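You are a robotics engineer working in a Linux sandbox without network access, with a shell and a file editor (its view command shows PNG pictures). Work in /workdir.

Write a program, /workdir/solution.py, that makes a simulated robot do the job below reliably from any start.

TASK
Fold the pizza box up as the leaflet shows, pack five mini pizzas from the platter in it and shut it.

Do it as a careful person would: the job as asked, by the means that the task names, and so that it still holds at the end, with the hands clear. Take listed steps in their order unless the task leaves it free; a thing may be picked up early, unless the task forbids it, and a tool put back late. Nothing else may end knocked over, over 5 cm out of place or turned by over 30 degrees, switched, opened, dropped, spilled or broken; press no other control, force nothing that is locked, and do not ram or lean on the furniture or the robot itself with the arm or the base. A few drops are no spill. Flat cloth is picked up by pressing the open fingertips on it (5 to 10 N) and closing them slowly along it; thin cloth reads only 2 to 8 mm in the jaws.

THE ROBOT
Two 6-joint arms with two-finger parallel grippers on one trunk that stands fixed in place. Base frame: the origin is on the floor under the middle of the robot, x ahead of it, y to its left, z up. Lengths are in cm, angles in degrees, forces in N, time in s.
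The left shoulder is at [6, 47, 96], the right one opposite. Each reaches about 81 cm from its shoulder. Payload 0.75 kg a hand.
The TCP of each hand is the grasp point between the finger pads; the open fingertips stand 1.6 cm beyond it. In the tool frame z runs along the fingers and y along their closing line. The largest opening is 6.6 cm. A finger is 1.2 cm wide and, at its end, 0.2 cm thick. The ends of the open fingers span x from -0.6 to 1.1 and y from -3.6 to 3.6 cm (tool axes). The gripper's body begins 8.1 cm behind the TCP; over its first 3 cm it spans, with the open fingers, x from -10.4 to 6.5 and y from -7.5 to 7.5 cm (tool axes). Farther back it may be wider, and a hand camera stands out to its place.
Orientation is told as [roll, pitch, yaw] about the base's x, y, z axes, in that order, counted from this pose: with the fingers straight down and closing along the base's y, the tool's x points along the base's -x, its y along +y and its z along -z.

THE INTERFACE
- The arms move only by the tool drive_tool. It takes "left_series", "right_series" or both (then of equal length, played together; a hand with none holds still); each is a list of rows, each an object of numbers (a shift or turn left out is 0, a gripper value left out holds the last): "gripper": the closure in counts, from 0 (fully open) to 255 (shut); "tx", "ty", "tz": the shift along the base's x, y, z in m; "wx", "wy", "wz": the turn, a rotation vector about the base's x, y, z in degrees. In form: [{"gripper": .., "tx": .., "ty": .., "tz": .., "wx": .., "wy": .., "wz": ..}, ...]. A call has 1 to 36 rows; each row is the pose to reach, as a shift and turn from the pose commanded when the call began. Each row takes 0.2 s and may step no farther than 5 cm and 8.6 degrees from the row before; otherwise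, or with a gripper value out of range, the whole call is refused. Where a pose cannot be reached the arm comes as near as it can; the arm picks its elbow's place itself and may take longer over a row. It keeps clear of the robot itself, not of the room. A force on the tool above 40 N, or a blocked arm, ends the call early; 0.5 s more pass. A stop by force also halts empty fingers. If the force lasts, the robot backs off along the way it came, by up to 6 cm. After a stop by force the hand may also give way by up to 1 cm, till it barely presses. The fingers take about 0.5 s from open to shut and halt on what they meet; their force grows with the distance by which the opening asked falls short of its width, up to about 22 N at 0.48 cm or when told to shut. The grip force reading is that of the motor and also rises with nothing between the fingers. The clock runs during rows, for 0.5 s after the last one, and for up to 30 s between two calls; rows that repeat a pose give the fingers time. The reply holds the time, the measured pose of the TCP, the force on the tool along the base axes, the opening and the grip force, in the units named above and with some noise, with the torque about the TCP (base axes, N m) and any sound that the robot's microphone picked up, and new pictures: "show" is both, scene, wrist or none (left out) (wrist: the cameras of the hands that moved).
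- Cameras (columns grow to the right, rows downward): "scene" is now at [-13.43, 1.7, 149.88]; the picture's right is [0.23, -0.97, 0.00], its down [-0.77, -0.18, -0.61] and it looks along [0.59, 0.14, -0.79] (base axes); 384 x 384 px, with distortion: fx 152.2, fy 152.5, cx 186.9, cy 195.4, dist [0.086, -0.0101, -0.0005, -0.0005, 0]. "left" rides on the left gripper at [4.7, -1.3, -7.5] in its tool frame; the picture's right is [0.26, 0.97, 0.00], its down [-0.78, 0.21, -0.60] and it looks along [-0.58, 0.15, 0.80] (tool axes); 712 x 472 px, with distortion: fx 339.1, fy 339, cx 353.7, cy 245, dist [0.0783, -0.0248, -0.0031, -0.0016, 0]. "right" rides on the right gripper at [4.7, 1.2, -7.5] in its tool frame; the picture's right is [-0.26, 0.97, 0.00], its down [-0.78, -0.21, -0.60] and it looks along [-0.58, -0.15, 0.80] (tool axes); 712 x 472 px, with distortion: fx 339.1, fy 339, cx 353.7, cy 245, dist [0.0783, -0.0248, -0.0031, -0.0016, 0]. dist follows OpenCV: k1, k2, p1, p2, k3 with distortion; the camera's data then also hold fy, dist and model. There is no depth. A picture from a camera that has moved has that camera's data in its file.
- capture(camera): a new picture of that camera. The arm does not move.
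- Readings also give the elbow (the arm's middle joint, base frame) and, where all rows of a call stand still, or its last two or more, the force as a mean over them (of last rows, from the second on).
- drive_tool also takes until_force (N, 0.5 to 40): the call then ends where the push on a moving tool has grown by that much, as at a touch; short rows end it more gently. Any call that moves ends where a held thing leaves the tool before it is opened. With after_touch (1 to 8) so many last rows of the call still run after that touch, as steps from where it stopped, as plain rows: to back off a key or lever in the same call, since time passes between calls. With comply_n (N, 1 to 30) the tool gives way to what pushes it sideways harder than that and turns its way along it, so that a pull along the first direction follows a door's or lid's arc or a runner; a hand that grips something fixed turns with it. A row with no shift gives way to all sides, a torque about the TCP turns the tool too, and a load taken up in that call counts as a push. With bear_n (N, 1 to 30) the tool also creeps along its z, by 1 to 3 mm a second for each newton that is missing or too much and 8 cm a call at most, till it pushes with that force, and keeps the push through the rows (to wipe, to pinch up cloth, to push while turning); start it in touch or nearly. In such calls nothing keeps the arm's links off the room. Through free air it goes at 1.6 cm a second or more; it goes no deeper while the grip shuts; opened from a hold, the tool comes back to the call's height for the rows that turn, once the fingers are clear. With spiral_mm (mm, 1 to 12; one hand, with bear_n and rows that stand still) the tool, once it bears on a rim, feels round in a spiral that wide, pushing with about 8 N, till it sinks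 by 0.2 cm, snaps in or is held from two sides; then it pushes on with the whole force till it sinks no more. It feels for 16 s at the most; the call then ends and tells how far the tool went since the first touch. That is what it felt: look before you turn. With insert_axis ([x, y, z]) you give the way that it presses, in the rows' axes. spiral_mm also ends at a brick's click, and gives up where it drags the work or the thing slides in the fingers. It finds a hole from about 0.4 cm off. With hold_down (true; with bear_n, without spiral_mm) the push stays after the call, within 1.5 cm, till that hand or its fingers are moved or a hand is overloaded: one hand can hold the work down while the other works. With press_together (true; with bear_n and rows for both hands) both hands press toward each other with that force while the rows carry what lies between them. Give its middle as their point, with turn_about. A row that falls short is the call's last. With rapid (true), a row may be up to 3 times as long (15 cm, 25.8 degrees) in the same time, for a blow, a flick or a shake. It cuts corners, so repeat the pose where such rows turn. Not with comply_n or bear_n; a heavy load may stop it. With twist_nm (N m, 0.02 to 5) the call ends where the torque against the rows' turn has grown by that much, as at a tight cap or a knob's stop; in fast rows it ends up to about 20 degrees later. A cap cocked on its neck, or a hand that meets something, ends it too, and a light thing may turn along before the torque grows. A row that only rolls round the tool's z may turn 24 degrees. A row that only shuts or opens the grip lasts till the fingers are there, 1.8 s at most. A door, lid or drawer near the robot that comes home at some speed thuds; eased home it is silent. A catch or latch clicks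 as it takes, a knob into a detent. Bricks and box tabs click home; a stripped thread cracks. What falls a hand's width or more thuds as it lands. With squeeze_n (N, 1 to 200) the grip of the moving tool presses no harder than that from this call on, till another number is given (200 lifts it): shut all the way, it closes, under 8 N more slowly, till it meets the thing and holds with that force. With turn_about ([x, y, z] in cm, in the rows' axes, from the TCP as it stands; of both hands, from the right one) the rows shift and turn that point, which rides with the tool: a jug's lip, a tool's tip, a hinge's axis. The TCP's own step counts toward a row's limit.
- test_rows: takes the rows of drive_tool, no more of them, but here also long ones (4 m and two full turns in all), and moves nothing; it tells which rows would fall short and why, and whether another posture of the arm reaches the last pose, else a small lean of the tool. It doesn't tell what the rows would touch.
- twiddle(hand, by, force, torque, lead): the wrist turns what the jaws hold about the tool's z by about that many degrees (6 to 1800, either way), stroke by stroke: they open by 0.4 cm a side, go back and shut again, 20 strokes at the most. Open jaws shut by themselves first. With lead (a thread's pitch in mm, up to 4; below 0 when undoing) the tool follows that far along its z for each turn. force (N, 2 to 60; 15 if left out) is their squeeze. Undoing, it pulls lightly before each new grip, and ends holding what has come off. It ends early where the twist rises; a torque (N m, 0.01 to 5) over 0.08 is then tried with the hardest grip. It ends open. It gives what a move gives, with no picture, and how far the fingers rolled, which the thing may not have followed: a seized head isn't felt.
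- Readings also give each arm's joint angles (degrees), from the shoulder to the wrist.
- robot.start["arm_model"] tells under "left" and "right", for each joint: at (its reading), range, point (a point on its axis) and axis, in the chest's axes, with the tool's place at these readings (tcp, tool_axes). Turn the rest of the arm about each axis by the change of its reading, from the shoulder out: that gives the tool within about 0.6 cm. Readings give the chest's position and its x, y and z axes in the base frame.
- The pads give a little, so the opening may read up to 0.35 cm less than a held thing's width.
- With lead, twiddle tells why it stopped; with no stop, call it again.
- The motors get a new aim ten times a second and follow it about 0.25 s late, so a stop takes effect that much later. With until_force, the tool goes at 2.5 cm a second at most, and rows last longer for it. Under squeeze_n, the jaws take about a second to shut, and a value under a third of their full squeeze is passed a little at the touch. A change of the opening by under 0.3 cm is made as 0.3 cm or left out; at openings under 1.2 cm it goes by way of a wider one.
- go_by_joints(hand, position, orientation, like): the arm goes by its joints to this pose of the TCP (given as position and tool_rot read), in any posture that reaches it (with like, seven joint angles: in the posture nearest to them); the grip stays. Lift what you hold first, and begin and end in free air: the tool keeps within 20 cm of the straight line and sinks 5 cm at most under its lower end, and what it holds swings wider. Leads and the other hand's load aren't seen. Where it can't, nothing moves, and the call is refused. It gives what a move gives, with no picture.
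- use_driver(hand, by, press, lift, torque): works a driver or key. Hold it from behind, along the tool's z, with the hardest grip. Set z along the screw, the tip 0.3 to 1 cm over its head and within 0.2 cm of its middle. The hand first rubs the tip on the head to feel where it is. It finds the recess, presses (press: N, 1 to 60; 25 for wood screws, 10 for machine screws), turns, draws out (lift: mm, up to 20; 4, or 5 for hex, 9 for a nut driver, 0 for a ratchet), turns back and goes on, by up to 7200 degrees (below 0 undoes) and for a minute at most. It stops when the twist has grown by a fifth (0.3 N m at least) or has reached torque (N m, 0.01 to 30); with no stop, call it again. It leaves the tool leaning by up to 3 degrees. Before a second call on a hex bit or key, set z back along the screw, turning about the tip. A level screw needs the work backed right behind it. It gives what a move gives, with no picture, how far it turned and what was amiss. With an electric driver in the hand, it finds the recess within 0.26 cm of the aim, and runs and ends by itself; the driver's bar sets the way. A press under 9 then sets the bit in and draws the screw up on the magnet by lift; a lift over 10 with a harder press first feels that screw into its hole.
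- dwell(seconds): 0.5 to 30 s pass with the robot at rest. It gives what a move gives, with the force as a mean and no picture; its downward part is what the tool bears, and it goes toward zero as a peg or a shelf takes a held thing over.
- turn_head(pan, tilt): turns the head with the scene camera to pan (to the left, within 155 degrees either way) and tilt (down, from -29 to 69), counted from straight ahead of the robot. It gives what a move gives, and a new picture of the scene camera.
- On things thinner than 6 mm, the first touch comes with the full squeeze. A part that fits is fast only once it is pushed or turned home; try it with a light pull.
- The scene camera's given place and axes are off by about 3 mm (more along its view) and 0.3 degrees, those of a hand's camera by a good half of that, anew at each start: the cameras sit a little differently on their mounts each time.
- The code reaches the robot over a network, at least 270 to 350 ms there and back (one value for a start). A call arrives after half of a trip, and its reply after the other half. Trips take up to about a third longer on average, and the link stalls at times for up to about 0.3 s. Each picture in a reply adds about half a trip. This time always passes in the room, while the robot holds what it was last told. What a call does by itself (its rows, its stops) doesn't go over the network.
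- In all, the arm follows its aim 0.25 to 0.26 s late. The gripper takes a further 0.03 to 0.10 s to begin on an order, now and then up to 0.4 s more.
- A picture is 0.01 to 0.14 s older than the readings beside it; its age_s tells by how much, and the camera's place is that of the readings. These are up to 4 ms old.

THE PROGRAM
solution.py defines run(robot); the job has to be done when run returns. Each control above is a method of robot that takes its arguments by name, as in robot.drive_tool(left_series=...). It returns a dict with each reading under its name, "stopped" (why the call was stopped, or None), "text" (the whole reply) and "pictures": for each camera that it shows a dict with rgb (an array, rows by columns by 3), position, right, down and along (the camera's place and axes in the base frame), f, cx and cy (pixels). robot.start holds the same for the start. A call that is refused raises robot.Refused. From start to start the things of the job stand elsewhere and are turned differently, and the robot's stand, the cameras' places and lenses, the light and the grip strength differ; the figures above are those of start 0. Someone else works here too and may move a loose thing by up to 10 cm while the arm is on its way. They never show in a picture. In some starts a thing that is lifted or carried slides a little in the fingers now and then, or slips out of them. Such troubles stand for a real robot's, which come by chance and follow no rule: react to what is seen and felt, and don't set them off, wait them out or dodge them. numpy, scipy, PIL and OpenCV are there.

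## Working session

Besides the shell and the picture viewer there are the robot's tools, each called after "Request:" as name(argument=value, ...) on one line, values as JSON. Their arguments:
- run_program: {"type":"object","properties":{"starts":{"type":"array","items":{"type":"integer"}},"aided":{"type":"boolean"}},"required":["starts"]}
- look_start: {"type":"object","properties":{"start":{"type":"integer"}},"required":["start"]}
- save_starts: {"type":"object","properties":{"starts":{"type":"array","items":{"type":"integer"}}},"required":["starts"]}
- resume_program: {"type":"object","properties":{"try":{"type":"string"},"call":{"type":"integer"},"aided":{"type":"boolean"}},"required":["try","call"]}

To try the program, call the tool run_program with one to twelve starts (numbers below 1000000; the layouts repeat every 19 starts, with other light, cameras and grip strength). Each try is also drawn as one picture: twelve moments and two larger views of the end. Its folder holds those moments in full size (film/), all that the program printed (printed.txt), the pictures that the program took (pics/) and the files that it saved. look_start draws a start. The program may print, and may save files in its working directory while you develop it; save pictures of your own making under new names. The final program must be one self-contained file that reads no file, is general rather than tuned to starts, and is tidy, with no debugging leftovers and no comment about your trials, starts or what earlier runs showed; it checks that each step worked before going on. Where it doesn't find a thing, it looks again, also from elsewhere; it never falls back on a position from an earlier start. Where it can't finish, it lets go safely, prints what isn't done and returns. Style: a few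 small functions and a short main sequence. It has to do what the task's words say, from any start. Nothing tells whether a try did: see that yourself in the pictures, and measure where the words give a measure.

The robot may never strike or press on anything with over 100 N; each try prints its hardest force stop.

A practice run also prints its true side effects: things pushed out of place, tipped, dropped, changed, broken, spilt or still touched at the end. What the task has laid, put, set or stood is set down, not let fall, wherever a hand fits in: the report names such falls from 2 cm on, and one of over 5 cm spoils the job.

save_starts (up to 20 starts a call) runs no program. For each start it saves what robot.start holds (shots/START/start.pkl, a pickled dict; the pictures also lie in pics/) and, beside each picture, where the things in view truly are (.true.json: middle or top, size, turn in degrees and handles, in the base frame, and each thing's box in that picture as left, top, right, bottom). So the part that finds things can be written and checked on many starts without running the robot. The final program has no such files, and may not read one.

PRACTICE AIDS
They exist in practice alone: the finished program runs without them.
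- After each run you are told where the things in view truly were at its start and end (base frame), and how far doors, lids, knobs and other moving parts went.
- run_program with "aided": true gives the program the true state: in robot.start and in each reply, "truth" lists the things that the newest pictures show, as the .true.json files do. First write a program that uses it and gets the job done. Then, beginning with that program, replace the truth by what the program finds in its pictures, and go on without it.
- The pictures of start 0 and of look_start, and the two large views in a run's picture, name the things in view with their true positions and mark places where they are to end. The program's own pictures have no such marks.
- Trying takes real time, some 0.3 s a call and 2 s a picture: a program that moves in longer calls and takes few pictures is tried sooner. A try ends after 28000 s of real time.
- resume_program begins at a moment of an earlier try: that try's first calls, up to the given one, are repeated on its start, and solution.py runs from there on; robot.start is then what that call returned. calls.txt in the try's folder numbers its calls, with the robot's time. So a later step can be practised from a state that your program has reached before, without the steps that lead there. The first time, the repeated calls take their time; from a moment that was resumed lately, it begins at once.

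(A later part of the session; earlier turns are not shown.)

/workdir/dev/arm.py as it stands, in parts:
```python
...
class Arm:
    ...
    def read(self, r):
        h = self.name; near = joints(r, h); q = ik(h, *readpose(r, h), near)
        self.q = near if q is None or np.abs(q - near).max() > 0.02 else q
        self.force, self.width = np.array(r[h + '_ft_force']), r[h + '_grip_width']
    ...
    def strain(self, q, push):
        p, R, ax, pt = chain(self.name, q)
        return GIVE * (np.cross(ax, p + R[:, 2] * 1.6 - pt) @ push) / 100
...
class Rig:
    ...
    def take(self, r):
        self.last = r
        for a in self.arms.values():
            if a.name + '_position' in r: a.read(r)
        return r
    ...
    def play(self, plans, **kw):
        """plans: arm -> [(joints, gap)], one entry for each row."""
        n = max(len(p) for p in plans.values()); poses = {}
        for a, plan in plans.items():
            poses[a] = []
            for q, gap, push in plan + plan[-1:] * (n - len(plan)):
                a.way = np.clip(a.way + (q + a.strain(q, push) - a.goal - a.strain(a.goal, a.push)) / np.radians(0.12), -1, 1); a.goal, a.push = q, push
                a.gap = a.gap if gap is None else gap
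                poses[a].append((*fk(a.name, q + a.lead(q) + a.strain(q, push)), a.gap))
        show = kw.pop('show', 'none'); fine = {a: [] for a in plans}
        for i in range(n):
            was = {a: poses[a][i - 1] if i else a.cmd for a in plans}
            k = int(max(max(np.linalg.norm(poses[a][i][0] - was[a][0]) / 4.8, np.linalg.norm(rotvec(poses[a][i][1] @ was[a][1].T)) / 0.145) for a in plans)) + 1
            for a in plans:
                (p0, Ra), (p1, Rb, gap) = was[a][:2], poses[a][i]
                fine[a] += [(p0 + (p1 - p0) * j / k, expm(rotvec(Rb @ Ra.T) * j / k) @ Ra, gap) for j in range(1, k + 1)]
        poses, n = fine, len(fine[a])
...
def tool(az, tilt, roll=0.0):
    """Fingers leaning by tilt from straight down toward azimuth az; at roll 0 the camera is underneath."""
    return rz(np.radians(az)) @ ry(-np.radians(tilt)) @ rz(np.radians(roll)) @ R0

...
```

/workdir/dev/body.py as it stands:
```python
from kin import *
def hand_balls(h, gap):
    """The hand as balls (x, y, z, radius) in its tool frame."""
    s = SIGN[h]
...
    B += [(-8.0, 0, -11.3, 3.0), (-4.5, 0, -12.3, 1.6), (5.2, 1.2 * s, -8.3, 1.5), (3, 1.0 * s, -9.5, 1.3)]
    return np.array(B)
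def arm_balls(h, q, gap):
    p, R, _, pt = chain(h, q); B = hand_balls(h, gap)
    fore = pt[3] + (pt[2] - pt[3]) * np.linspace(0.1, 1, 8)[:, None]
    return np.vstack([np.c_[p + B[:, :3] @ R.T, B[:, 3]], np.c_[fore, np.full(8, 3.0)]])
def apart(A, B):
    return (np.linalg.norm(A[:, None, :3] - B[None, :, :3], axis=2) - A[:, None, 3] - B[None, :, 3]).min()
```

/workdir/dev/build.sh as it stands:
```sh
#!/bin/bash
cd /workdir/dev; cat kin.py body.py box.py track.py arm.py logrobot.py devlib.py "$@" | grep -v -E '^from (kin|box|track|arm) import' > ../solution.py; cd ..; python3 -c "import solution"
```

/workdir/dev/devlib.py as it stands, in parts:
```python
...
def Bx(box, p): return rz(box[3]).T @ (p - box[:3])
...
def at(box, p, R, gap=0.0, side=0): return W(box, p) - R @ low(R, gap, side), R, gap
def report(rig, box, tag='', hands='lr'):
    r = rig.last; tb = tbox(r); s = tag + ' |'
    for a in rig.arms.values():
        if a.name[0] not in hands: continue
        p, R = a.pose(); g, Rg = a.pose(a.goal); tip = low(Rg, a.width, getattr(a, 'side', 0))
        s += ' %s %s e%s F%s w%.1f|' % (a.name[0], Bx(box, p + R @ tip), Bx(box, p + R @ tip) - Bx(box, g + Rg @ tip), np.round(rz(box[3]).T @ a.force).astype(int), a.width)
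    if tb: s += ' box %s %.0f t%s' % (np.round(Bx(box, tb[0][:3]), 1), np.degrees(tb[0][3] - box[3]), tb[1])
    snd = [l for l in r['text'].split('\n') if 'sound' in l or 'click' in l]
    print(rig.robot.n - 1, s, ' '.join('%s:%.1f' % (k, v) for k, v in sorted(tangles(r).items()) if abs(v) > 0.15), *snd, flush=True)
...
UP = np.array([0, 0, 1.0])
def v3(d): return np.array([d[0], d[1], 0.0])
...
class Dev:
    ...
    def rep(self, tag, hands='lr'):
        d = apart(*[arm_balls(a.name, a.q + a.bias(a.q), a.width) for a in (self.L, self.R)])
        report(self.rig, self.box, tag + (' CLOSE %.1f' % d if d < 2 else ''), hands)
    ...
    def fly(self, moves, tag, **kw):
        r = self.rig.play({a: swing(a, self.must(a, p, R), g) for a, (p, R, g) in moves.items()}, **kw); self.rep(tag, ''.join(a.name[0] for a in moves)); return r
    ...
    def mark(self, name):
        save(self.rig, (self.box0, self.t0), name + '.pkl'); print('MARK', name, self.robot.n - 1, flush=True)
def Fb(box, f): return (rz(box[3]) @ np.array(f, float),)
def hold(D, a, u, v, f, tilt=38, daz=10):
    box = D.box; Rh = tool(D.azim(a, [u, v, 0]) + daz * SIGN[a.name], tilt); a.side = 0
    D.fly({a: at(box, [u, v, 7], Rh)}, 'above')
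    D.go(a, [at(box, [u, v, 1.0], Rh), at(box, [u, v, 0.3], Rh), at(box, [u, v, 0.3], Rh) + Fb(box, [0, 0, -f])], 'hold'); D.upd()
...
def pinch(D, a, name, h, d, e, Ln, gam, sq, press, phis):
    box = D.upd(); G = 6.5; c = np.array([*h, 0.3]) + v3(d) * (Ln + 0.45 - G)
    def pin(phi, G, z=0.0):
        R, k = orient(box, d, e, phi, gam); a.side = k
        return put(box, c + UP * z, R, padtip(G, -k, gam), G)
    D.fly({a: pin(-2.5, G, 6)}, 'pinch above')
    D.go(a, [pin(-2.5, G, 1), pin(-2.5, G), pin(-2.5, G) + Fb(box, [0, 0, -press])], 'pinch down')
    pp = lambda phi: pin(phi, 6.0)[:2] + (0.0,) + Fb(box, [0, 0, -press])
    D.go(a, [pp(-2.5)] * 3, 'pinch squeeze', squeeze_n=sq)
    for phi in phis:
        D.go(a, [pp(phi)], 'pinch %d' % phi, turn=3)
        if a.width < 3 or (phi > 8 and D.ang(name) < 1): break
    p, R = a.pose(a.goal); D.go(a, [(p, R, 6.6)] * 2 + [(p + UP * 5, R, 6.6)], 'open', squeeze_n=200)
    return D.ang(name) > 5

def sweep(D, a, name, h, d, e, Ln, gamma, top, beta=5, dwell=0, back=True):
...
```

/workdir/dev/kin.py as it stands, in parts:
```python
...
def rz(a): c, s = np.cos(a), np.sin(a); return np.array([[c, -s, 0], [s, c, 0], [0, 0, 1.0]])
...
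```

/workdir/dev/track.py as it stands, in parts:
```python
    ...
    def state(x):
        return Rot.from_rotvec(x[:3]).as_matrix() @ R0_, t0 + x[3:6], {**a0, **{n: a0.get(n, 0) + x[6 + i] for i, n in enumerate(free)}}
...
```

```bash
cd /workdir/dev; python3 - <<'E'
s=open('arm.py').read()
s=s.replace("""a.goal, a.push = q, push
""","""a.goal, a.push = q, push
                if push[2] < -9: a.way[1:3] = np.sign(a.strain(q, push)[1:3])
""")
open('arm.py','w').write(s)
s=open('devlib.py').read()
s=s.replace("(0.0,) + Fb(box, [0, 0, -press])","(0.0,) + Fb(box, -press * UP - v3(d) * 3)")
s=s.replace("s += ' %s %s e%s F%s w%.1f|' % (a.name[0], Bx(box, p + R @ tip), Bx(box, p + R @ tip) - Bx(box, g + Rg @ tip), np.round(rz(box[3]).T @ a.force).astype(int), a.width)","s += ' %s %s e%s F%s w%.1f/%.0f|' % (a.name[0], Bx(box, p + R @ tip), Bx(box, p + R @ tip) - Bx(box, g + Rg @ tip), np.round(rz(box[3]).T @ a.force).astype(int), a.width, r.get(a.name + '_finger_force', 0))")
open('devlib.py','w').write(s)
E
cat > exp10.py <<'E'
def run(robot):
    D = Dev(robot, 1500, '/workdir/runs/010_start12/state.pkl'); L, Rr, box = D.L, D.R, D.box
    for name, s, v, gam in (('side-', -1, 4, 10), ('side+', 1, 5, 20)):
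        for sq, pr in ((11, 16), (15, 20), (20, 24)):
            if pinch(D, L, name, (s * 9.65, v), (s, 0), (0, -1), 4.8, gam, sq, pr, (2, 6, 10, 16, 40)): break
        else: return
    D.fly({L: at(box, [0, 12, 12], tool(-90, 20))}, 'away'); D.mark('pinched')
    hold(D, Rr, 0, -7, 15)
    for top in (100, 130, 150, 178): sweep(D, L, 'side-', (-9.65, 5), (-1, 0), (0, -1), 4.8, 20, top)
    sweep(D, L, 'side+', (9.65, 5), (1, 0), (0, -1), 4.8, 20, 130, dwell=10)
    sweep(D, L, 'side+', (9.65, 5), (1, 0), (0, -1), 4.8, 20, 130)
    sweep(D, L, 'side+', (9.65, 5), (1, 0), (0, -1), 4.8, 20, 185, dwell=3)
    D.rig.take(D.robot.dwell(seconds=10)); D.rep('dwell', '')
    D.fly({L: at(box, [0, 20, 16], tool(-90, 25), 6.6)}, 'away', show='both'); D.mark('sides')
E
./build.sh exp10.py
```

```text
(no output)
```

Request:
resume_program(try="010_start12", call=17, aided=true)

```text
start 12: the program crashed; ended at 168 s after 42 calls; force stops 1, the hardest at 59 N; side effects: none; picture: runs/017_start12/film.png
truly, at the start (base frame, cm): pizza box middle [40.1, 6.6, 74.1], turned -1.0 degrees; mini pizza middle [35.9, -25.5, 76.0], turned -84.0 degrees; pizza box inside top [40.1, 6.8, 74.3], turned -1.0 degrees; mini pizza middle [43.7, -29.0, 76.0], turned 136.0 degrees; mini pizza middle [28.6, -31.5, 76.0], turned -14.0 degrees; mini pizza middle [44.2, -38.4, 76.0], turned 66.0 degrees; mini pizza middle [36.4, -35.0, 76.0], turned -154.0 degrees; pizza box left front ear middle [27.9, -5.9, 74.1], turned to -0.0 degrees (shut 90.0, open 0.0); pizza box left side middle [28.1, 6.8, 74.1], turned to 0.0 degrees (shut 90.0, open 0.0); pizza box front wall middle [39.9, -6.0, 74.1], turned to -0.0 degrees (shut 90.0, open 0.0); pizza box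 wall top middle [39.9, -8.7, 74.1], turned to -0.0 degrees (shut 90.0, open 0.0); pizza box inner wall middle [39.9, -11.4, 74.1], turned to 0.0 degrees (shut 90.0, open 0.0); pizza box left back ear middle [28.3, 19.3, 74.1], turned to 0.0 degrees (shut 90.0, open 0.0); pizza box right front ear middle [52.0, -6.3, 74.1], turned to -0.0 degrees (shut 90.0, open 0.0); pizza box back wall middle [40.3, 19.2, 74.1], turned to -0.0 degrees (shut 90.0, open 0.0); pizza box right side middle [52.2, 6.4, 74.1], turned to 0.0 degrees (shut 90.0, open 0.0)
truly, at the end (base frame, cm): pizza box middle [43.4, 6.1, 74.2], turned -5.0 degrees; mini pizza middle [35.9, -25.5, 76.0], turned -84.0 degrees; pizza box inside top [43.4, 6.2, 74.3], turned -5.0 degrees; mini pizza middle [43.7, -29.0, 76.0], turned 136.0 degrees; mini pizza middle [28.6, -31.5, 76.0], turned -14.0 degrees; mini pizza middle [44.2, -38.4, 76.0], turned 66.0 degrees; mini pizza middle [36.4, -35.0, 76.0], turned -154.0 degrees; pizza box front wall middle [42.3, -6.5, 74.2], turned to 0.5 degrees (shut 90.0, open 0.0); pizza box wall top middle [42.1, -9.2, 74.2], turned to 0.0 degrees (shut 90.0, open 0.0); pizza box right side middle [55.3, 5.1, 74.7], turned to 12.8 degrees (shut 90.0, open 0.0); pizza box inner wall middle [41.9, -11.9, 74.2], turned to -0.0 degrees (shut 90.0, open 0.0); pizza box left front ear middle [30.4, -5.7, 74.8], turned to 0.0 degrees (shut 90.0, open 0.0); pizza box right back ear middle [56.3, 17.6, 74.7], turned to 0.0 degrees (shut 90.0, open 0.0); pizza box left side middle [31.4, 7.0, 74.8], turned to 15.7 degrees (shut 90.0, open 0.0); pizza box right front ear middle [54.3, -7.6, 74.7], turned to 0.5 degrees (shut 90.0, open 0.0); pizza box back wall middle [44.4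, 18.6, 74.2], turned to 0.0 degrees (shut 90.0, open 0.0)
truly, parts that move: pizza box left front ear turns from 90 (shut) to 0 (open) degrees: -0 at the start, -0 to -0 on the way, 0 at the end; pizza box left side turns from 90 (shut) to 0 (open) degrees: 0 at the start, 0 to 22.7 on the way, 15.7 at the end; pizza box front wall turns from 90 (shut) to 0 (open) degrees: -0 at the start, -0 to 1 on the way, 0.5 at the end; pizza box wall top turns from 90 (shut) to 0 (open) degrees: -0 at the start, -0 to -0 on the way, 0 at the end; pizza box inner wall turns from 90 (shut) to 0 (open) degrees: 0 at the start, 0 to 0 on the way, -0 at the end; pizza box left back ear turns from 90 (shut) to 0 (open) degrees: 0 at the start, 0 to 0 on the way, -0 at the end; pizza box right front ear turns from 90 (shut) to 0 (open) degrees: -0 at the start, -0 to 0.5 on the way, 0.5 at the end; pizza box back wall turns from 90 (shut) to 0 (open) degrees: -0 at the start, -0.2 to -0 on the way, 0 at the end
 above | l [-15.29   5.08   7.83] e[-0.16  0.08 -0.16] F[-3  4  0] w6.6/0| box [-0.1 -0.5  0.2] -1 t0 back:-0.2 front:0.2 side+:12.8 side-:16.1
34 push 130 | l [-7.76  5.14  2.69] e[-0.19  0.14 -0.31] F[-4  4  2] w6.6/0| box [ 1.2 -0.9  0.2] -5 t0 fear+:0.5 front:1.0 side+:12.8 side-:15.6
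35 back | l [-14.21   5.15   7.96] e[ 0.06  0.15 -0.18] F[ 1 -3 -4] w6.6/0| box [ 1.2 -0.9  0.2] -5 t0 fear+:0.5 front:1.0 side+:12.8 side-:15.6
36 above | l [-15.28   5.05   7.74] e[-0.14  0.05 -0.25] F[-4  3  2] w6.6/0| box [-0.  -0.5  0.2] -1 t0 fear+:0.5 front:1.0 side+:12.8 side-:15.6
37 push 150 | l [-6.75  4.97  1.84] e[-0.02 -0.03 -0.23] F[-4  3  3] w6.6/0| box [ 0.9 -0.5  0.2] -1 t0 fear+:0.5 front:0.6 side+:12.8 side-:15.6
38 back | l [-14.58   5.27   7.81] e[-0.31  0.27 -0.33] F[ 0  1 -5] w6.6/0| box [ 0.9 -0.5  0.2] -1 t0 fear+:0.5 front:0.6 side+:12.8 side-:15.6
39 above | l [-15.42   5.04   7.8 ] e[-0.28  0.04 -0.19] F[-2  3  2] w6.6/0| box [-0.  -0.5  0.2] -1 t0 fear+:0.5 front:0.6 side+:12.8 side-:15.6
40 push 178 | l [-6.27  5.07  0.29] e[-0.1   0.07 -0.12] F[-6  3  5] w6.6/0| box [ 0.8 -0.4  0.2] -1 t0 fear+:0.5 front:0.5 side+:12.8 side-:15.7
41 back | l [-14.28   5.27   7.98] e[-0.01  0.27 -0.16] F[ 3 -3 -3] w6.6/0| box [ 0.8 -0.4  0.2] -1 t0 fear+:0.5 front:0.5 side+:12.8 side-:15.7
42 above | l [15.08  5.23  7.85] e[-0.11  0.23 -0.14] F[-13   5   1] w6.6/0| box [-0.  -0.5  0.2] -1 t0 fear+:0.5 front:0.5 side+:12.8 side-:15.7
Traceback (most recent call last):
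  File "solution.py", line 544, in run
    sweep(D, L, 'side+', (9.65, 5), (1, 0), (0, -1), 4.8, 20, 130, dwell=10)
    ~~~~~^^^^^^^^^^^^^^^^^^^^^^^^^^^^^^^^^^^^^^^^^^^^^^^^^^^^^^^^^^^^^^^^^^^
  File "solution.py", line 532, in sweep
    D.go(a, path + path[-1:] * 2, 'push %d' % top)
    ~~~~^^^^^^^^^^^^^^^^^^^^^^^^^^^^^^^^^^^^^^^^^^
  File "solution.py", line 472, in go
    r = self.rig.play({a: line(a, poses, step, turn)}, **kw); self.rep(tag, a.name[0]); return r
                          ~~~~^^^^^^^^^^^^^^^^^^^^^^
  File "solution.py", line 312, in line
    if not inlim(q): raise Trouble('%s hand cannot reach %s' % (a.name, np.round(p)))
                     ^^^^^^^^^^^^^^^^^^^^^^^^^^^^^^^^^^^^^^^^^^^^^^^^^^^^^^^^^^^^^^^^
<run_path>.Trouble: left hand cannot reach [56. 10. 76.]
```

```bash
cd /workdir; cat runs/017_start12/printed.txt | head -28
```

```text
1 pinch above | l [-15.11   4.01   6.13] e[-0.05  0.01  0.13] F[-2  3  1] w6.6/0| box [-0.1 -0.5  0.1] -1 t0 
2 pinch down | l [-15.23   4.11  -0.02] e[-0.17  0.11 -0.03] F[-1  1 20] w6.6/0| box [-0.1 -0.5  0.1] -1 t0 
3 pinch squeeze | l [-14.54   4.2   -0.  ] e[-0.09  0.2  -0.04] F[-4  2 15] w5.8/9| box [-0.1 -0.5  0.1] -1 t0 
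4 pinch 2 | l [-14.5    4.19   0.47] e[-0.07  0.19 -0.04] F[-4  1 15] w5.8/11| box [-0.1 -0.5  0.1] -1 t0 side-:5.5
5 pinch 6 | l [-14.45   4.19   0.85] e[-0.05  0.19 -0.08] F[-5  3 16] w5.8/10| box [-0.1 -0.5  0.1] -1 t0 side-:10.5
6 pinch 10 | l [-14.22   4.19   1.23] e[-0.03  0.19 -0.09] F[-5  2 15] w5.8/10| box [-0.1 -0.5  0.1] -1 t0 side-:15.4
7 pinch 16 | l [-14.06   4.2    1.83] e[-0.02  0.2  -0.08] F[-4  2 15] w5.7/11| box [-0.1 -0.5  0.1] -1 t0 side-:22.7
8 pinch 40 | l [-10.94   5.02   1.51] e[ 0.36  1.02 -1.22] F[ 2 -2  1] w1.6/0| box [-0.2 -0.1  0.2] -1 t0 side-:14.5
9 open | l [-13.36   4.09   9.22] e[-0.14  0.09 -0.12] F[ 1 -1 -4] w6.6/0| box [ 1.  -0.9  0.2] -1 t0 side-:14.5
10 pinch above | l [15.07  5.32  6.04] e[0.01 0.32 0.03] F[-9  5  2] w6.6/0| box [-0.1 -0.5  0.2] -1 t0 
11 pinch down | l [14.98  5.36 -0.05] e[-0.02  0.36 -0.06] F[-4  3 18] w6.5/0| box [-0.1 -0.5  0.2] -1 t0 side-:14.5
12 pinch squeeze | l [14.74  5.37 -0.04] e[ 0.28  0.37 -0.08] F[ 7 -2 17] w5.9/9| box [ 0.1 -0.5  0.1] -1 t0 side-:14.5
13 pinch 2 | l [14.66  5.39  0.42] e[ 0.23  0.39 -0.09] F[10 -3 16] w5.8/11| box [ 0.1 -0.5  0.1] -1 t0 side+:5.3 side-:14.5
14 pinch 6 | l [14.64  5.4   0.82] e[ 0.24  0.4  -0.11] F[ 7 -1 18] w5.8/10| box [ 0.1 -0.5  0.1] -1 t0 side+:9.9 side-:14.5
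15 pinch 10 | l [14.42  5.43  1.2 ] e[ 0.22  0.43 -0.12] F[ 7 -2 18] w5.8/10| box [ 0.1 -0.5  0.1] -1 t0 side+:14.1 side-:14.5
16 pinch 16 | l [12.5   5.24  1.19] e[-0.53  0.24 -0.43] F[-5  7 19] w3.6/0| box [ 0.4 -0.7  0.1] -1 t0 side-:14.5
17 open | l [14.7   5.26  7.04] e[0.25 0.26 0.  ] F[ 0  0 -4] w6.6/0| box [ 0.  -0.7  0.2] 0 t0 front:0.2
18 pinch above | l [15.1   5.12  5.92] e[ 0.03  0.12 -0.09] F[-8  5  0] w6.6/0| box [-0.1 -0.5  0.2] -1 t0 front:0.2
19 pinch down | l [15.13  5.12 -0.04] e[ 0.07  0.12 -0.05] F[ 1 -2 19] w6.6/0| box [-0.1 -0.5  0.1] -1 t0 front:0.2 side-:14.5
20 pinch squeeze | l [14.76  5.12 -0.04] e[ 0.27  0.12 -0.07] F[ 9 -3 18] w5.9/13| box [ 0.1 -0.5  0.1] -1 t0 front:0.2 side-:14.5
21 pinch 2 | l [14.73  5.14  0.45] e[ 0.27  0.14 -0.06] F[ 9 -4 19] w5.9/14| box [ 0.1 -0.5  0.1] -1 t0 front:0.2 side+:5.4 side-:14.5
22 pinch 6 | l [14.66  5.16  0.84] e[ 0.22  0.16 -0.09] F[10 -3 20] w5.9/14| box [ 0.1 -0.5  0.1] -1 t0 front:0.2 side+:10.3 side-:14.5
23 pinch 10 | l [14.45  5.16  1.23] e[ 0.21  0.16 -0.1 ] F[ 9 -4 19] w5.8/12| box [ 0.1 -0.5  0.1] -1 t0 front:0.2 side+:15.3 side-:14.5
24 pinch 16 | l [14.21  5.17  1.85] e[ 0.15  0.17 -0.07] F[ 9 -2 19] w5.8/13| box [ 0.1 -0.5  0.1] -1 t0 front:0.2 side+:22.5 side-:14.5
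stopped: None ["left hand out of reach, approached as far as the arm can: row 8 (row 8: the arm can't take that pose from this posture; short by 0.4 cm and 3.0 degrees)"]
25 pinch 40 | l [9.51 5.01 0.41] e[0. 0. 0.] F[-1  0  9] w0.0/0| box [ 0.4 -0.6  0.1] -1 t0 side+:12.8 side-:14.5
26 open | l [11.43  5.59  5.29] e[-0.78  0.69 -2.01] F[ 5 -4 -5] w6.6/0| box [-2.   0.3  0.2] -1 t0 front:0.2 side+:12.8 side-:14.5
27 away | l [-0.53 12.78 10.06] e[-0.65  0.78 -1.94] F[ 6 -4 -2] w0.0/18| box [-2.   0.3  0.2] -1 t0 side+:12.8 side-:14.5
```

```bash
cd /workdir; ls -la . dev runs; wc -l dev/*.py
```

```text
.:
total 72
drwxr-xr-x  8 agent agent  4096 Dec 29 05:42 .
drwxr-xr-x 22 root  root   4096 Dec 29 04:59 ..
drwxr-xr-x  2 agent agent  4096 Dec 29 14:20 dev
drwxr-xr-x  2 agent agent  4096 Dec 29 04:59 pics
drwxr-xr-x 19 agent agent  4096 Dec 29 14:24 runs
drwxr-xr-x 21 agent agent  4096 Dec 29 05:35 shots
-rw-r--r--  1 agent agent 34174 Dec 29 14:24 solution.py
drwxr-xr-x  3 agent agent  4096 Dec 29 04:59 start0
drwxr-xr-x  2 agent agent  4096 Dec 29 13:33 tmp

dev:
total 148
drwxr-xr-x 2 agent agent  4096 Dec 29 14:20 .
drwxr-xr-x 8 agent agent  4096 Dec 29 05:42 ..
-rw-r--r-- 1 agent agent   826 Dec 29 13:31 an1.py
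-rw-r--r-- 1 agent agent  1090 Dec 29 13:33 an2.py
-rw-r--r-- 1 agent agent  1793 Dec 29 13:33 an3.py
-rw-r--r-- 1 agent agent  1827 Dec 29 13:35 an4.py
-rw-r--r-- 1 agent agent  1021 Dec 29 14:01 an5.py
-rw-r--r-- 1 agent agent  1042 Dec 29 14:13 an6.py
-rw-r--r-- 1 agent agent   935 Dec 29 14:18 an7.py
-rw-r--r-- 1 agent agent  7892 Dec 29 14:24 arm.py
-rw-r--r-- 1 agent agent   885 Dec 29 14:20 body.py
-rw-r--r-- 1 agent agent  4374 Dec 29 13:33 box.py
-rwxr-xr-x 1 agent agent   200 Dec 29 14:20 build.sh
-rw-r--r-- 1 agent agent   985 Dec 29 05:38 cam.py
-rw-r--r-- 1 agent agent 10657 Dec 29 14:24 devlib.py
-rw-r--r-- 1 agent agent  2123 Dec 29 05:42 exp1.py
-rw-r--r-- 1 agent agent   952 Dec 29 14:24 exp10.py
-rw-r--r-- 1 agent agent  1226 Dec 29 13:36 exp2.py
-rw-r--r-- 1 agent agent  1475 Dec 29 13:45 exp3.py
-rw-r--r-- 1 agent agent  1246 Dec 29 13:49 exp4.py
-rw-r--r-- 1 agent agent  3104 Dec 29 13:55 exp5.py
-rw-r--r-- 1 agent agent  3021 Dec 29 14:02 exp6.py
-rw-r--r-- 1 agent agent  1782 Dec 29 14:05 exp7.py
-rw-r--r-- 1 agent agent  3779 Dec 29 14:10 exp8.py
-rw-r--r-- 1 agent agent   742 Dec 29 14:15 exp9.py
-rw-r--r-- 1 agent agent  1196 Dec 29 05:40 geo0.py
-rw-r--r-- 1 agent agent  2490 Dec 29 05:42 kin.py
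-rw-r--r-- 1 agent agent  1439 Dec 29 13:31 logrobot.py
-rw-r--r-- 1 agent agent   725 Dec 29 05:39 mont.py
-rw-r--r-- 1 agent agent   517 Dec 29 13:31 rd.py
-rw-r--r-- 1 agent agent  2137 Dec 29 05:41 rect0.py
-rw-r--r-- 1 agent agent  5559 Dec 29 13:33 track.py

runs:
total 76
drwxr-xr-x 19 agent agent 4096 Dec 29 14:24 .
drwxr-xr-x  8 agent agent 4096 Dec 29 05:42 ..
drwxr-xr-x  3 agent agent 4096 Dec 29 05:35 002_start1
drwxr-xr-x  4 agent agent 4096 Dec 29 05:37 003_start12
drwxr-xr-x  4 agent agent 4096 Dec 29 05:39 004_start12
drwxr-xr-x  4 agent agent 4096 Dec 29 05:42 005_start12
drwxr-xr-x  4 agent agent 4096 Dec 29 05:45 005_start15
drwxr-xr-x  4 agent agent 4096 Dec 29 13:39 006_start15
drwxr-xr-x  4 agent agent 4096 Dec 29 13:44 007_start15
drwxr-xr-x  4 agent agent 4096 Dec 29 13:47 008_start15
drwxr-xr-x  4 agent agent 4096 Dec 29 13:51 009_start15
drwxr-xr-x  4 agent agent 4096 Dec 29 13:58 010_start12
drwxr-xr-x  4 agent agent 4096 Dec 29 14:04 011_start12
drwxr-xr-x  4 agent agent 4096 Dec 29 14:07 012_start12
drwxr-xr-x  4 agent agent 4096 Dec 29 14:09 013_start12
drwxr-xr-x  4 agent agent 4096 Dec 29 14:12 014_start12
drwxr-xr-x  4 agent agent 4096 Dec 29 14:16 015_start12
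drwxr-xr-x  4 agent agent 4096 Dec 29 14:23 016_start12
drwxr-xr-x  4 agent agent 4096 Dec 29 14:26 017_start12
   21 dev/an1.py
   19 dev/an2.py
   33 dev/an3.py
   32 dev/an4.py
   20 dev/an5.py
   18 dev/an6.py
   19 dev/an7.py
  137 dev/arm.py
   14 dev/body.py
   80 dev/box.py
   19 dev/cam.py
  156 dev/devlib.py
   36 dev/exp1.py
   14 dev/exp10.py
   16 dev/exp2.py
   18 dev/exp3.py
   18 dev/exp4.py
   52 dev/exp5.py
   45 dev/exp6.py
   27 dev/exp7.py
   55 dev/exp8.py
   11 dev/exp9.py
   23 dev/geo0.py
   41 dev/kin.py
   25 dev/logrobot.py
   15 dev/mont.py
   12 dev/rd.py
   36 dev/rect0.py
   85 dev/track.py
 1097 total
```

```bash
cd /workdir/dev; cat kin.py body.py box.py
```

```text
import numpy as np
from scipy.spatial.transform import Rotation as Rot
SIGN = {'left': -1.0, 'right': 1.0}
R0 = np.diag([-1.0, 1.0, -1.0])
UPPER, BEND, FORE, HAND = 30.594, np.radians(11.31), 30.0, 19.97
LIM = np.radians([[-175, 175], [-104, 70], [2, 178], [-175, 175], [-105, 126], [-175, 175]])
def rz(a): c, s = np.cos(a), np.sin(a); return np.array([[c, -s, 0], [s, c, 0], [0, 0, 1.0]])
def ry(a): c, s = np.cos(a), np.sin(a); return np.array([[c, 0, s], [0, 1.0, 0], [-s, 0, c]])
def rx(a): c, s = np.cos(a), np.sin(a); return np.array([[1.0, 0, 0], [0, c, -s], [0, s, c]])
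def rot_of(rpy): return Rot.from_euler('xyz', rpy, degrees=True).as_matrix() @ R0
def rpy_of(R): return Rot.from_matrix(R @ R0).as_euler('xyz', degrees=True)
def rotvec(R): return Rot.from_matrix(R).as_rotvec()
def expm(w): return Rot.from_rotvec(w).as_matrix()
def shoulder(h): return np.array([6.0, -47.0 * SIGN[h], 96.0])
def chain(h, q):
    s = SIGN[h]; S = shoulder(h)
    A = rz(s * q[0]); E = S + A @ ry(q[1] + BEND)[:, 2] * UPPER
    B = A @ ry(q[1] + q[2]); W = E + B[:, 2] * FORE
    C = B @ rz(s * q[3]); R = C @ ry(q[4]) @ rz(s * q[5])
    axes = np.array([[0, 0, s], A[:, 1], A[:, 1], s * B[:, 2], C[:, 1], s * R[:, 2]])
    return W + R[:, 2] * HAND, R, axes, np.array([S, S, E, W, W, W])
def fk(h, q): return chain(h, q)[:2]
def jac(h, q):
    p, R, ax, pt = chain(h, q)
    return np.vstack([np.cross(ax, p - pt).T, ax.T])
def ik(h, p, R, near=None):
    s = SIGN[h]; w = p - R[:, 2] * HAND - shoulder(h)
    d = np.linalg.norm(w)
    if d > UPPER + FORE - 0.05: return None
    az = np.arctan2(w[1], w[0])
    el = np.arccos(np.clip((d * d - UPPER ** 2 - FORE ** 2) / (2 * UPPER * FORE), -1, 1))
    up = np.arctan2(np.hypot(w[0], w[1]), w[2]) - np.arctan2(FORE * np.sin(el), UPPER + FORE * np.cos(el))
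    M = (rz(az) @ ry(up + el)).T @ R
    b = np.arccos(np.clip(M[2, 2], -1, 1)); a = np.arctan2(M[1, 2], M[0, 2]); c = np.arctan2(M[2, 1], -M[2, 0])
    wrap = lambda x: (x + np.pi) % (2 * np.pi) - np.pi
    sols = [np.array([s * az, up - BEND, el + BEND, s * wrap(a + k), b * sg, s * wrap(c + k)]) for k, sg in ((0, 1), (np.pi, -1))]
    if near is None: return sols[0]
    return min(sols, key=lambda q: np.abs(q - near).sum())
def inlim(q, m=0.0): return q is not None and np.all(q > LIM[:, 0] + m) and np.all(q < LIM[:, 1] - m)
def joints(r, h): return np.radians(np.delete(r[h + '_joint angles'], 2))
def readpose(r, h): return np.array(r[h + '_position']), rot_of(r[h + '_tool_rot'])
from kin import *
def hand_balls(h, gap):
    """The hand as balls (x, y, z, radius) in its tool frame."""
    s = SIGN[h]
    B = [(0.3, k * (gap / 2 + y), z, r) for k in (-1, 1) for y, z, r in ((0.15, 1.1, 0.55), (0.4, 0, 0.8), (0.7, -1.6, 1.15), (0.9, -3.6, 1.7), (0.7, -6.0, 2.3))]
    B += [(0, y, -9.5, 2.4) for y in (-5.8, -3, 0, 3, 5.8)] + [(0, 0, z, 3.3) for z in (-12.5, -16, -20)]
    B += [(-8.0, 0, -11.3, 3.0), (-4.5, 0, -12.3, 1.6), (5.2, 1.2 * s, -8.3, 1.5), (3, 1.0 * s, -9.5, 1.3)]
    return np.array(B)
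def arm_balls(h, q, gap):
    p, R, _, pt = chain(h, q); B = hand_balls(h, gap)
    fore = pt[3] + (pt[2] - pt[3]) * np.linspace(0.1, 1, 8)[:, None]
    return np.vstack([np.c_[p + B[:, :3] @ R.T, B[:, 3]], np.c_[fore, np.full(8, 3.0)]])
def apart(A, B):
    return (np.linalg.norm(A[:, None, :3] - B[None, :, :3], axis=2) - A[:, None, 3] - B[None, :, 3]).min()
import numpy as np, cv2
from scipy.spatial.transform import Rotation as Rot
CARD = 0.3
def _both(pts): return [(u, v) for u, v in pts] + [(-u, v) for u, v in pts[::-1]]
PANELS = {
    'base': (None, (0, 0), (0, 0), _both([(9.65, -10.16), (9.65, 10.16)])),
    'front': ('base', (0, -10.16), (0, -1), _both([(9.75, -14.96), (9.75, -10.16)])),
    'top': ('front', (0, -14.96), (0, -1), _both([(9.3, -15.64), (9.3, -14.96)])),
    'inner': ('top', (0, -15.64), (0, -1), _both([(9.2, -20.2), (9.3, -15.64)])),
    'back': ('base', (0, 10.16), (0, 1), _both([(9.65, 10.16), (9.65, 14.96)])),
    'lid': ('back', (0, 14.96), (0, 1), _both([(9.2, 14.96), (9.2, 34.3)])),
    'flap': ('lid', (0, 34.3), (0, 1), _both([(8.75, 34.3), (7.6, 38.4)])),
}
for _s, _k in ((-1, '-'), (1, '+')):
    for _n, _p, _h, _e, _o in (
            ('side', 'base', (9.65, 0), (1, 0), [(9.65, -9.83), (14.45, -9.83), (14.45, 9.83), (9.65, 9.83)]),
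            ('fear', 'side' + _k, (0, -9.83), (0, -1), [(9.95, -15.75), (13.1, -15.75), (14.3, -13.95), (14.3, -9.83), (9.95, -9.83)]),
            ('bear', 'side' + _k, (0, 9.83), (0, 1), [(9.95, 9.83), (14.3, 9.83), (14.3, 13.5), (13.2, 15.35), (9.95, 15.35)]),
            ('wing', 'lid', (9.2, 0), (1, 0), [(9.2, 15.5), (10.4, 15.85), (11.5, 16.8), (12.4, 18.2), (13.15, 20.1), (13.15, 32.3), (9.2, 33.7)])):
        PANELS[_n + _k] = (_p, (_s * _h[0], _h[1]), (_s * _e[0], _e[1]), [(_s * u, v) for u, v in _o[::_s]])
NAMES = list(PANELS)
MARKS = [('base', (s * 3.6, -9.55), (s * 7.0, -9.55), 0.5) for s in (-1, 1)]

def frames(ang):
    out = {'base': (np.eye(3), np.array([0, 0, CARD / 2]))}
    for n, (par, h, e, _) in list(PANELS.items())[1:]:
        a = np.radians(ang.get(n, 0.0)); c, s = np.cos(a), np.sin(a)
        e = np.array([*e, 0.0]); z = np.array([0, 0, 1.0]); h = np.array([*h, 0.0])
        R = np.eye(3) + (c - 1) * (np.outer(e, e) + np.outer(z, z)) + s * (np.outer(z, e) - np.outer(e, z))
        Rp, tp = out[par]
        out[n] = (Rp @ R, tp + Rp @ (h - R @ h))
    return out

def _sides(n):
    o = np.array(PANELS[n][3], float); d = np.roll(o, -1, 0) - o
    return o, d, np.c_[d[:, 1], -d[:, 0]] / np.linalg.norm(d, axis=1, keepdims=True)
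SIDES = {n: _sides(n) for n in NAMES}

def cast(F, eye, X):
    """Nearest panel on the rays from eye through X: (index or -1, share of the way to X)."""
    best, who = np.full(len(X), np.inf), np.full(len(X), -1)
    for i, n in enumerate(NAMES):
        R, t = F[n]; o, _, nor = SIDES[n]
        e = (eye - t) @ R; d = (X - eye) @ R
        s = -e[2] / np.where(np.abs(d[:, 2]) < 1e-9, 1e-9, d[:, 2])
        P = e[:2] + s[:, None] * d[:, :2]
        hit = (s > 0) & (s < best) & ((P @ nor.T - (o * nor).sum(1)).max(1) < 0.17)
        best[hit], who[hit] = s[hit], i
    return who, best

def _samples(step=0.6):
    S = []
    for i, n in enumerate(NAMES):
        for j, (o, d, nor) in enumerate(zip(*SIDES[n])):
            k = max(1, int(round(np.linalg.norm(d) / step)))
            S += [(i, *(o + d * (m + 0.5) / k), *nor, j) for m in range(k)]
    for n, a, b, w in MARKS:
        S += [(NAMES.index(n), *(np.array(a) + (np.array(b) - a) * (m + 0.5) / 8), 0, 1, -1) for m in range(8)]
    return np.array(S)
SAMPLES = _samples()

def project(pic, R, t, X):
    c = (X - t) @ R; z = np.maximum(c[:, 2], 0.5)
    x, y = c[:, 0] / z, c[:, 1] / z; r2 = np.minimum(x * x + y * y, 3.0)
    k1, k2, p1, p2, k3 = pic['dist']; g = 1 + r2 * (k1 + r2 * (k2 + r2 * k3))
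    return np.c_[pic['f'] * (x * g + 2 * p1 * x * y + p2 * (r2 + 2 * x * x)) + pic['cx'],
                 pic['fy'] * (y * g + 2 * p2 * x * y + p1 * (r2 + 2 * y * y)) + pic['cy']]

def place(F, idx, P):
    Rs = np.array([F[n][0] for n in NAMES])[idx]; ts = np.array([F[n][1] for n in NAMES])[idx]
    return np.einsum('nij,nj->ni', Rs, P) + ts

def draw(pic, R, t, ang, scale=1.0):
    im = cv2.resize(pic['rgb'][:, :, ::-1], None, fx=scale, fy=scale, interpolation=cv2.INTER_CUBIC)
    F = frames(ang); S = SAMPLES; idx = S[:, 0].astype(int)
    X = place(F, idx, np.c_[S[:, 1:3], np.zeros(len(S))]); who, s = cast(F, t, X)
    ok = ((1 - s) * np.linalg.norm(X - t, axis=1) < 0.5) & (((X - t) @ R)[:, 2] > 1)
    for u, v in (project(pic, R, t, X[ok]) + 0.5) * scale - 0.5:
        if abs(u) < 5000 and abs(v) < 5000: cv2.circle(im, (int(u * 8), int(v * 8)), 8, (255, 0, 0), -1, cv2.LINE_AA, 3)
    return im
```

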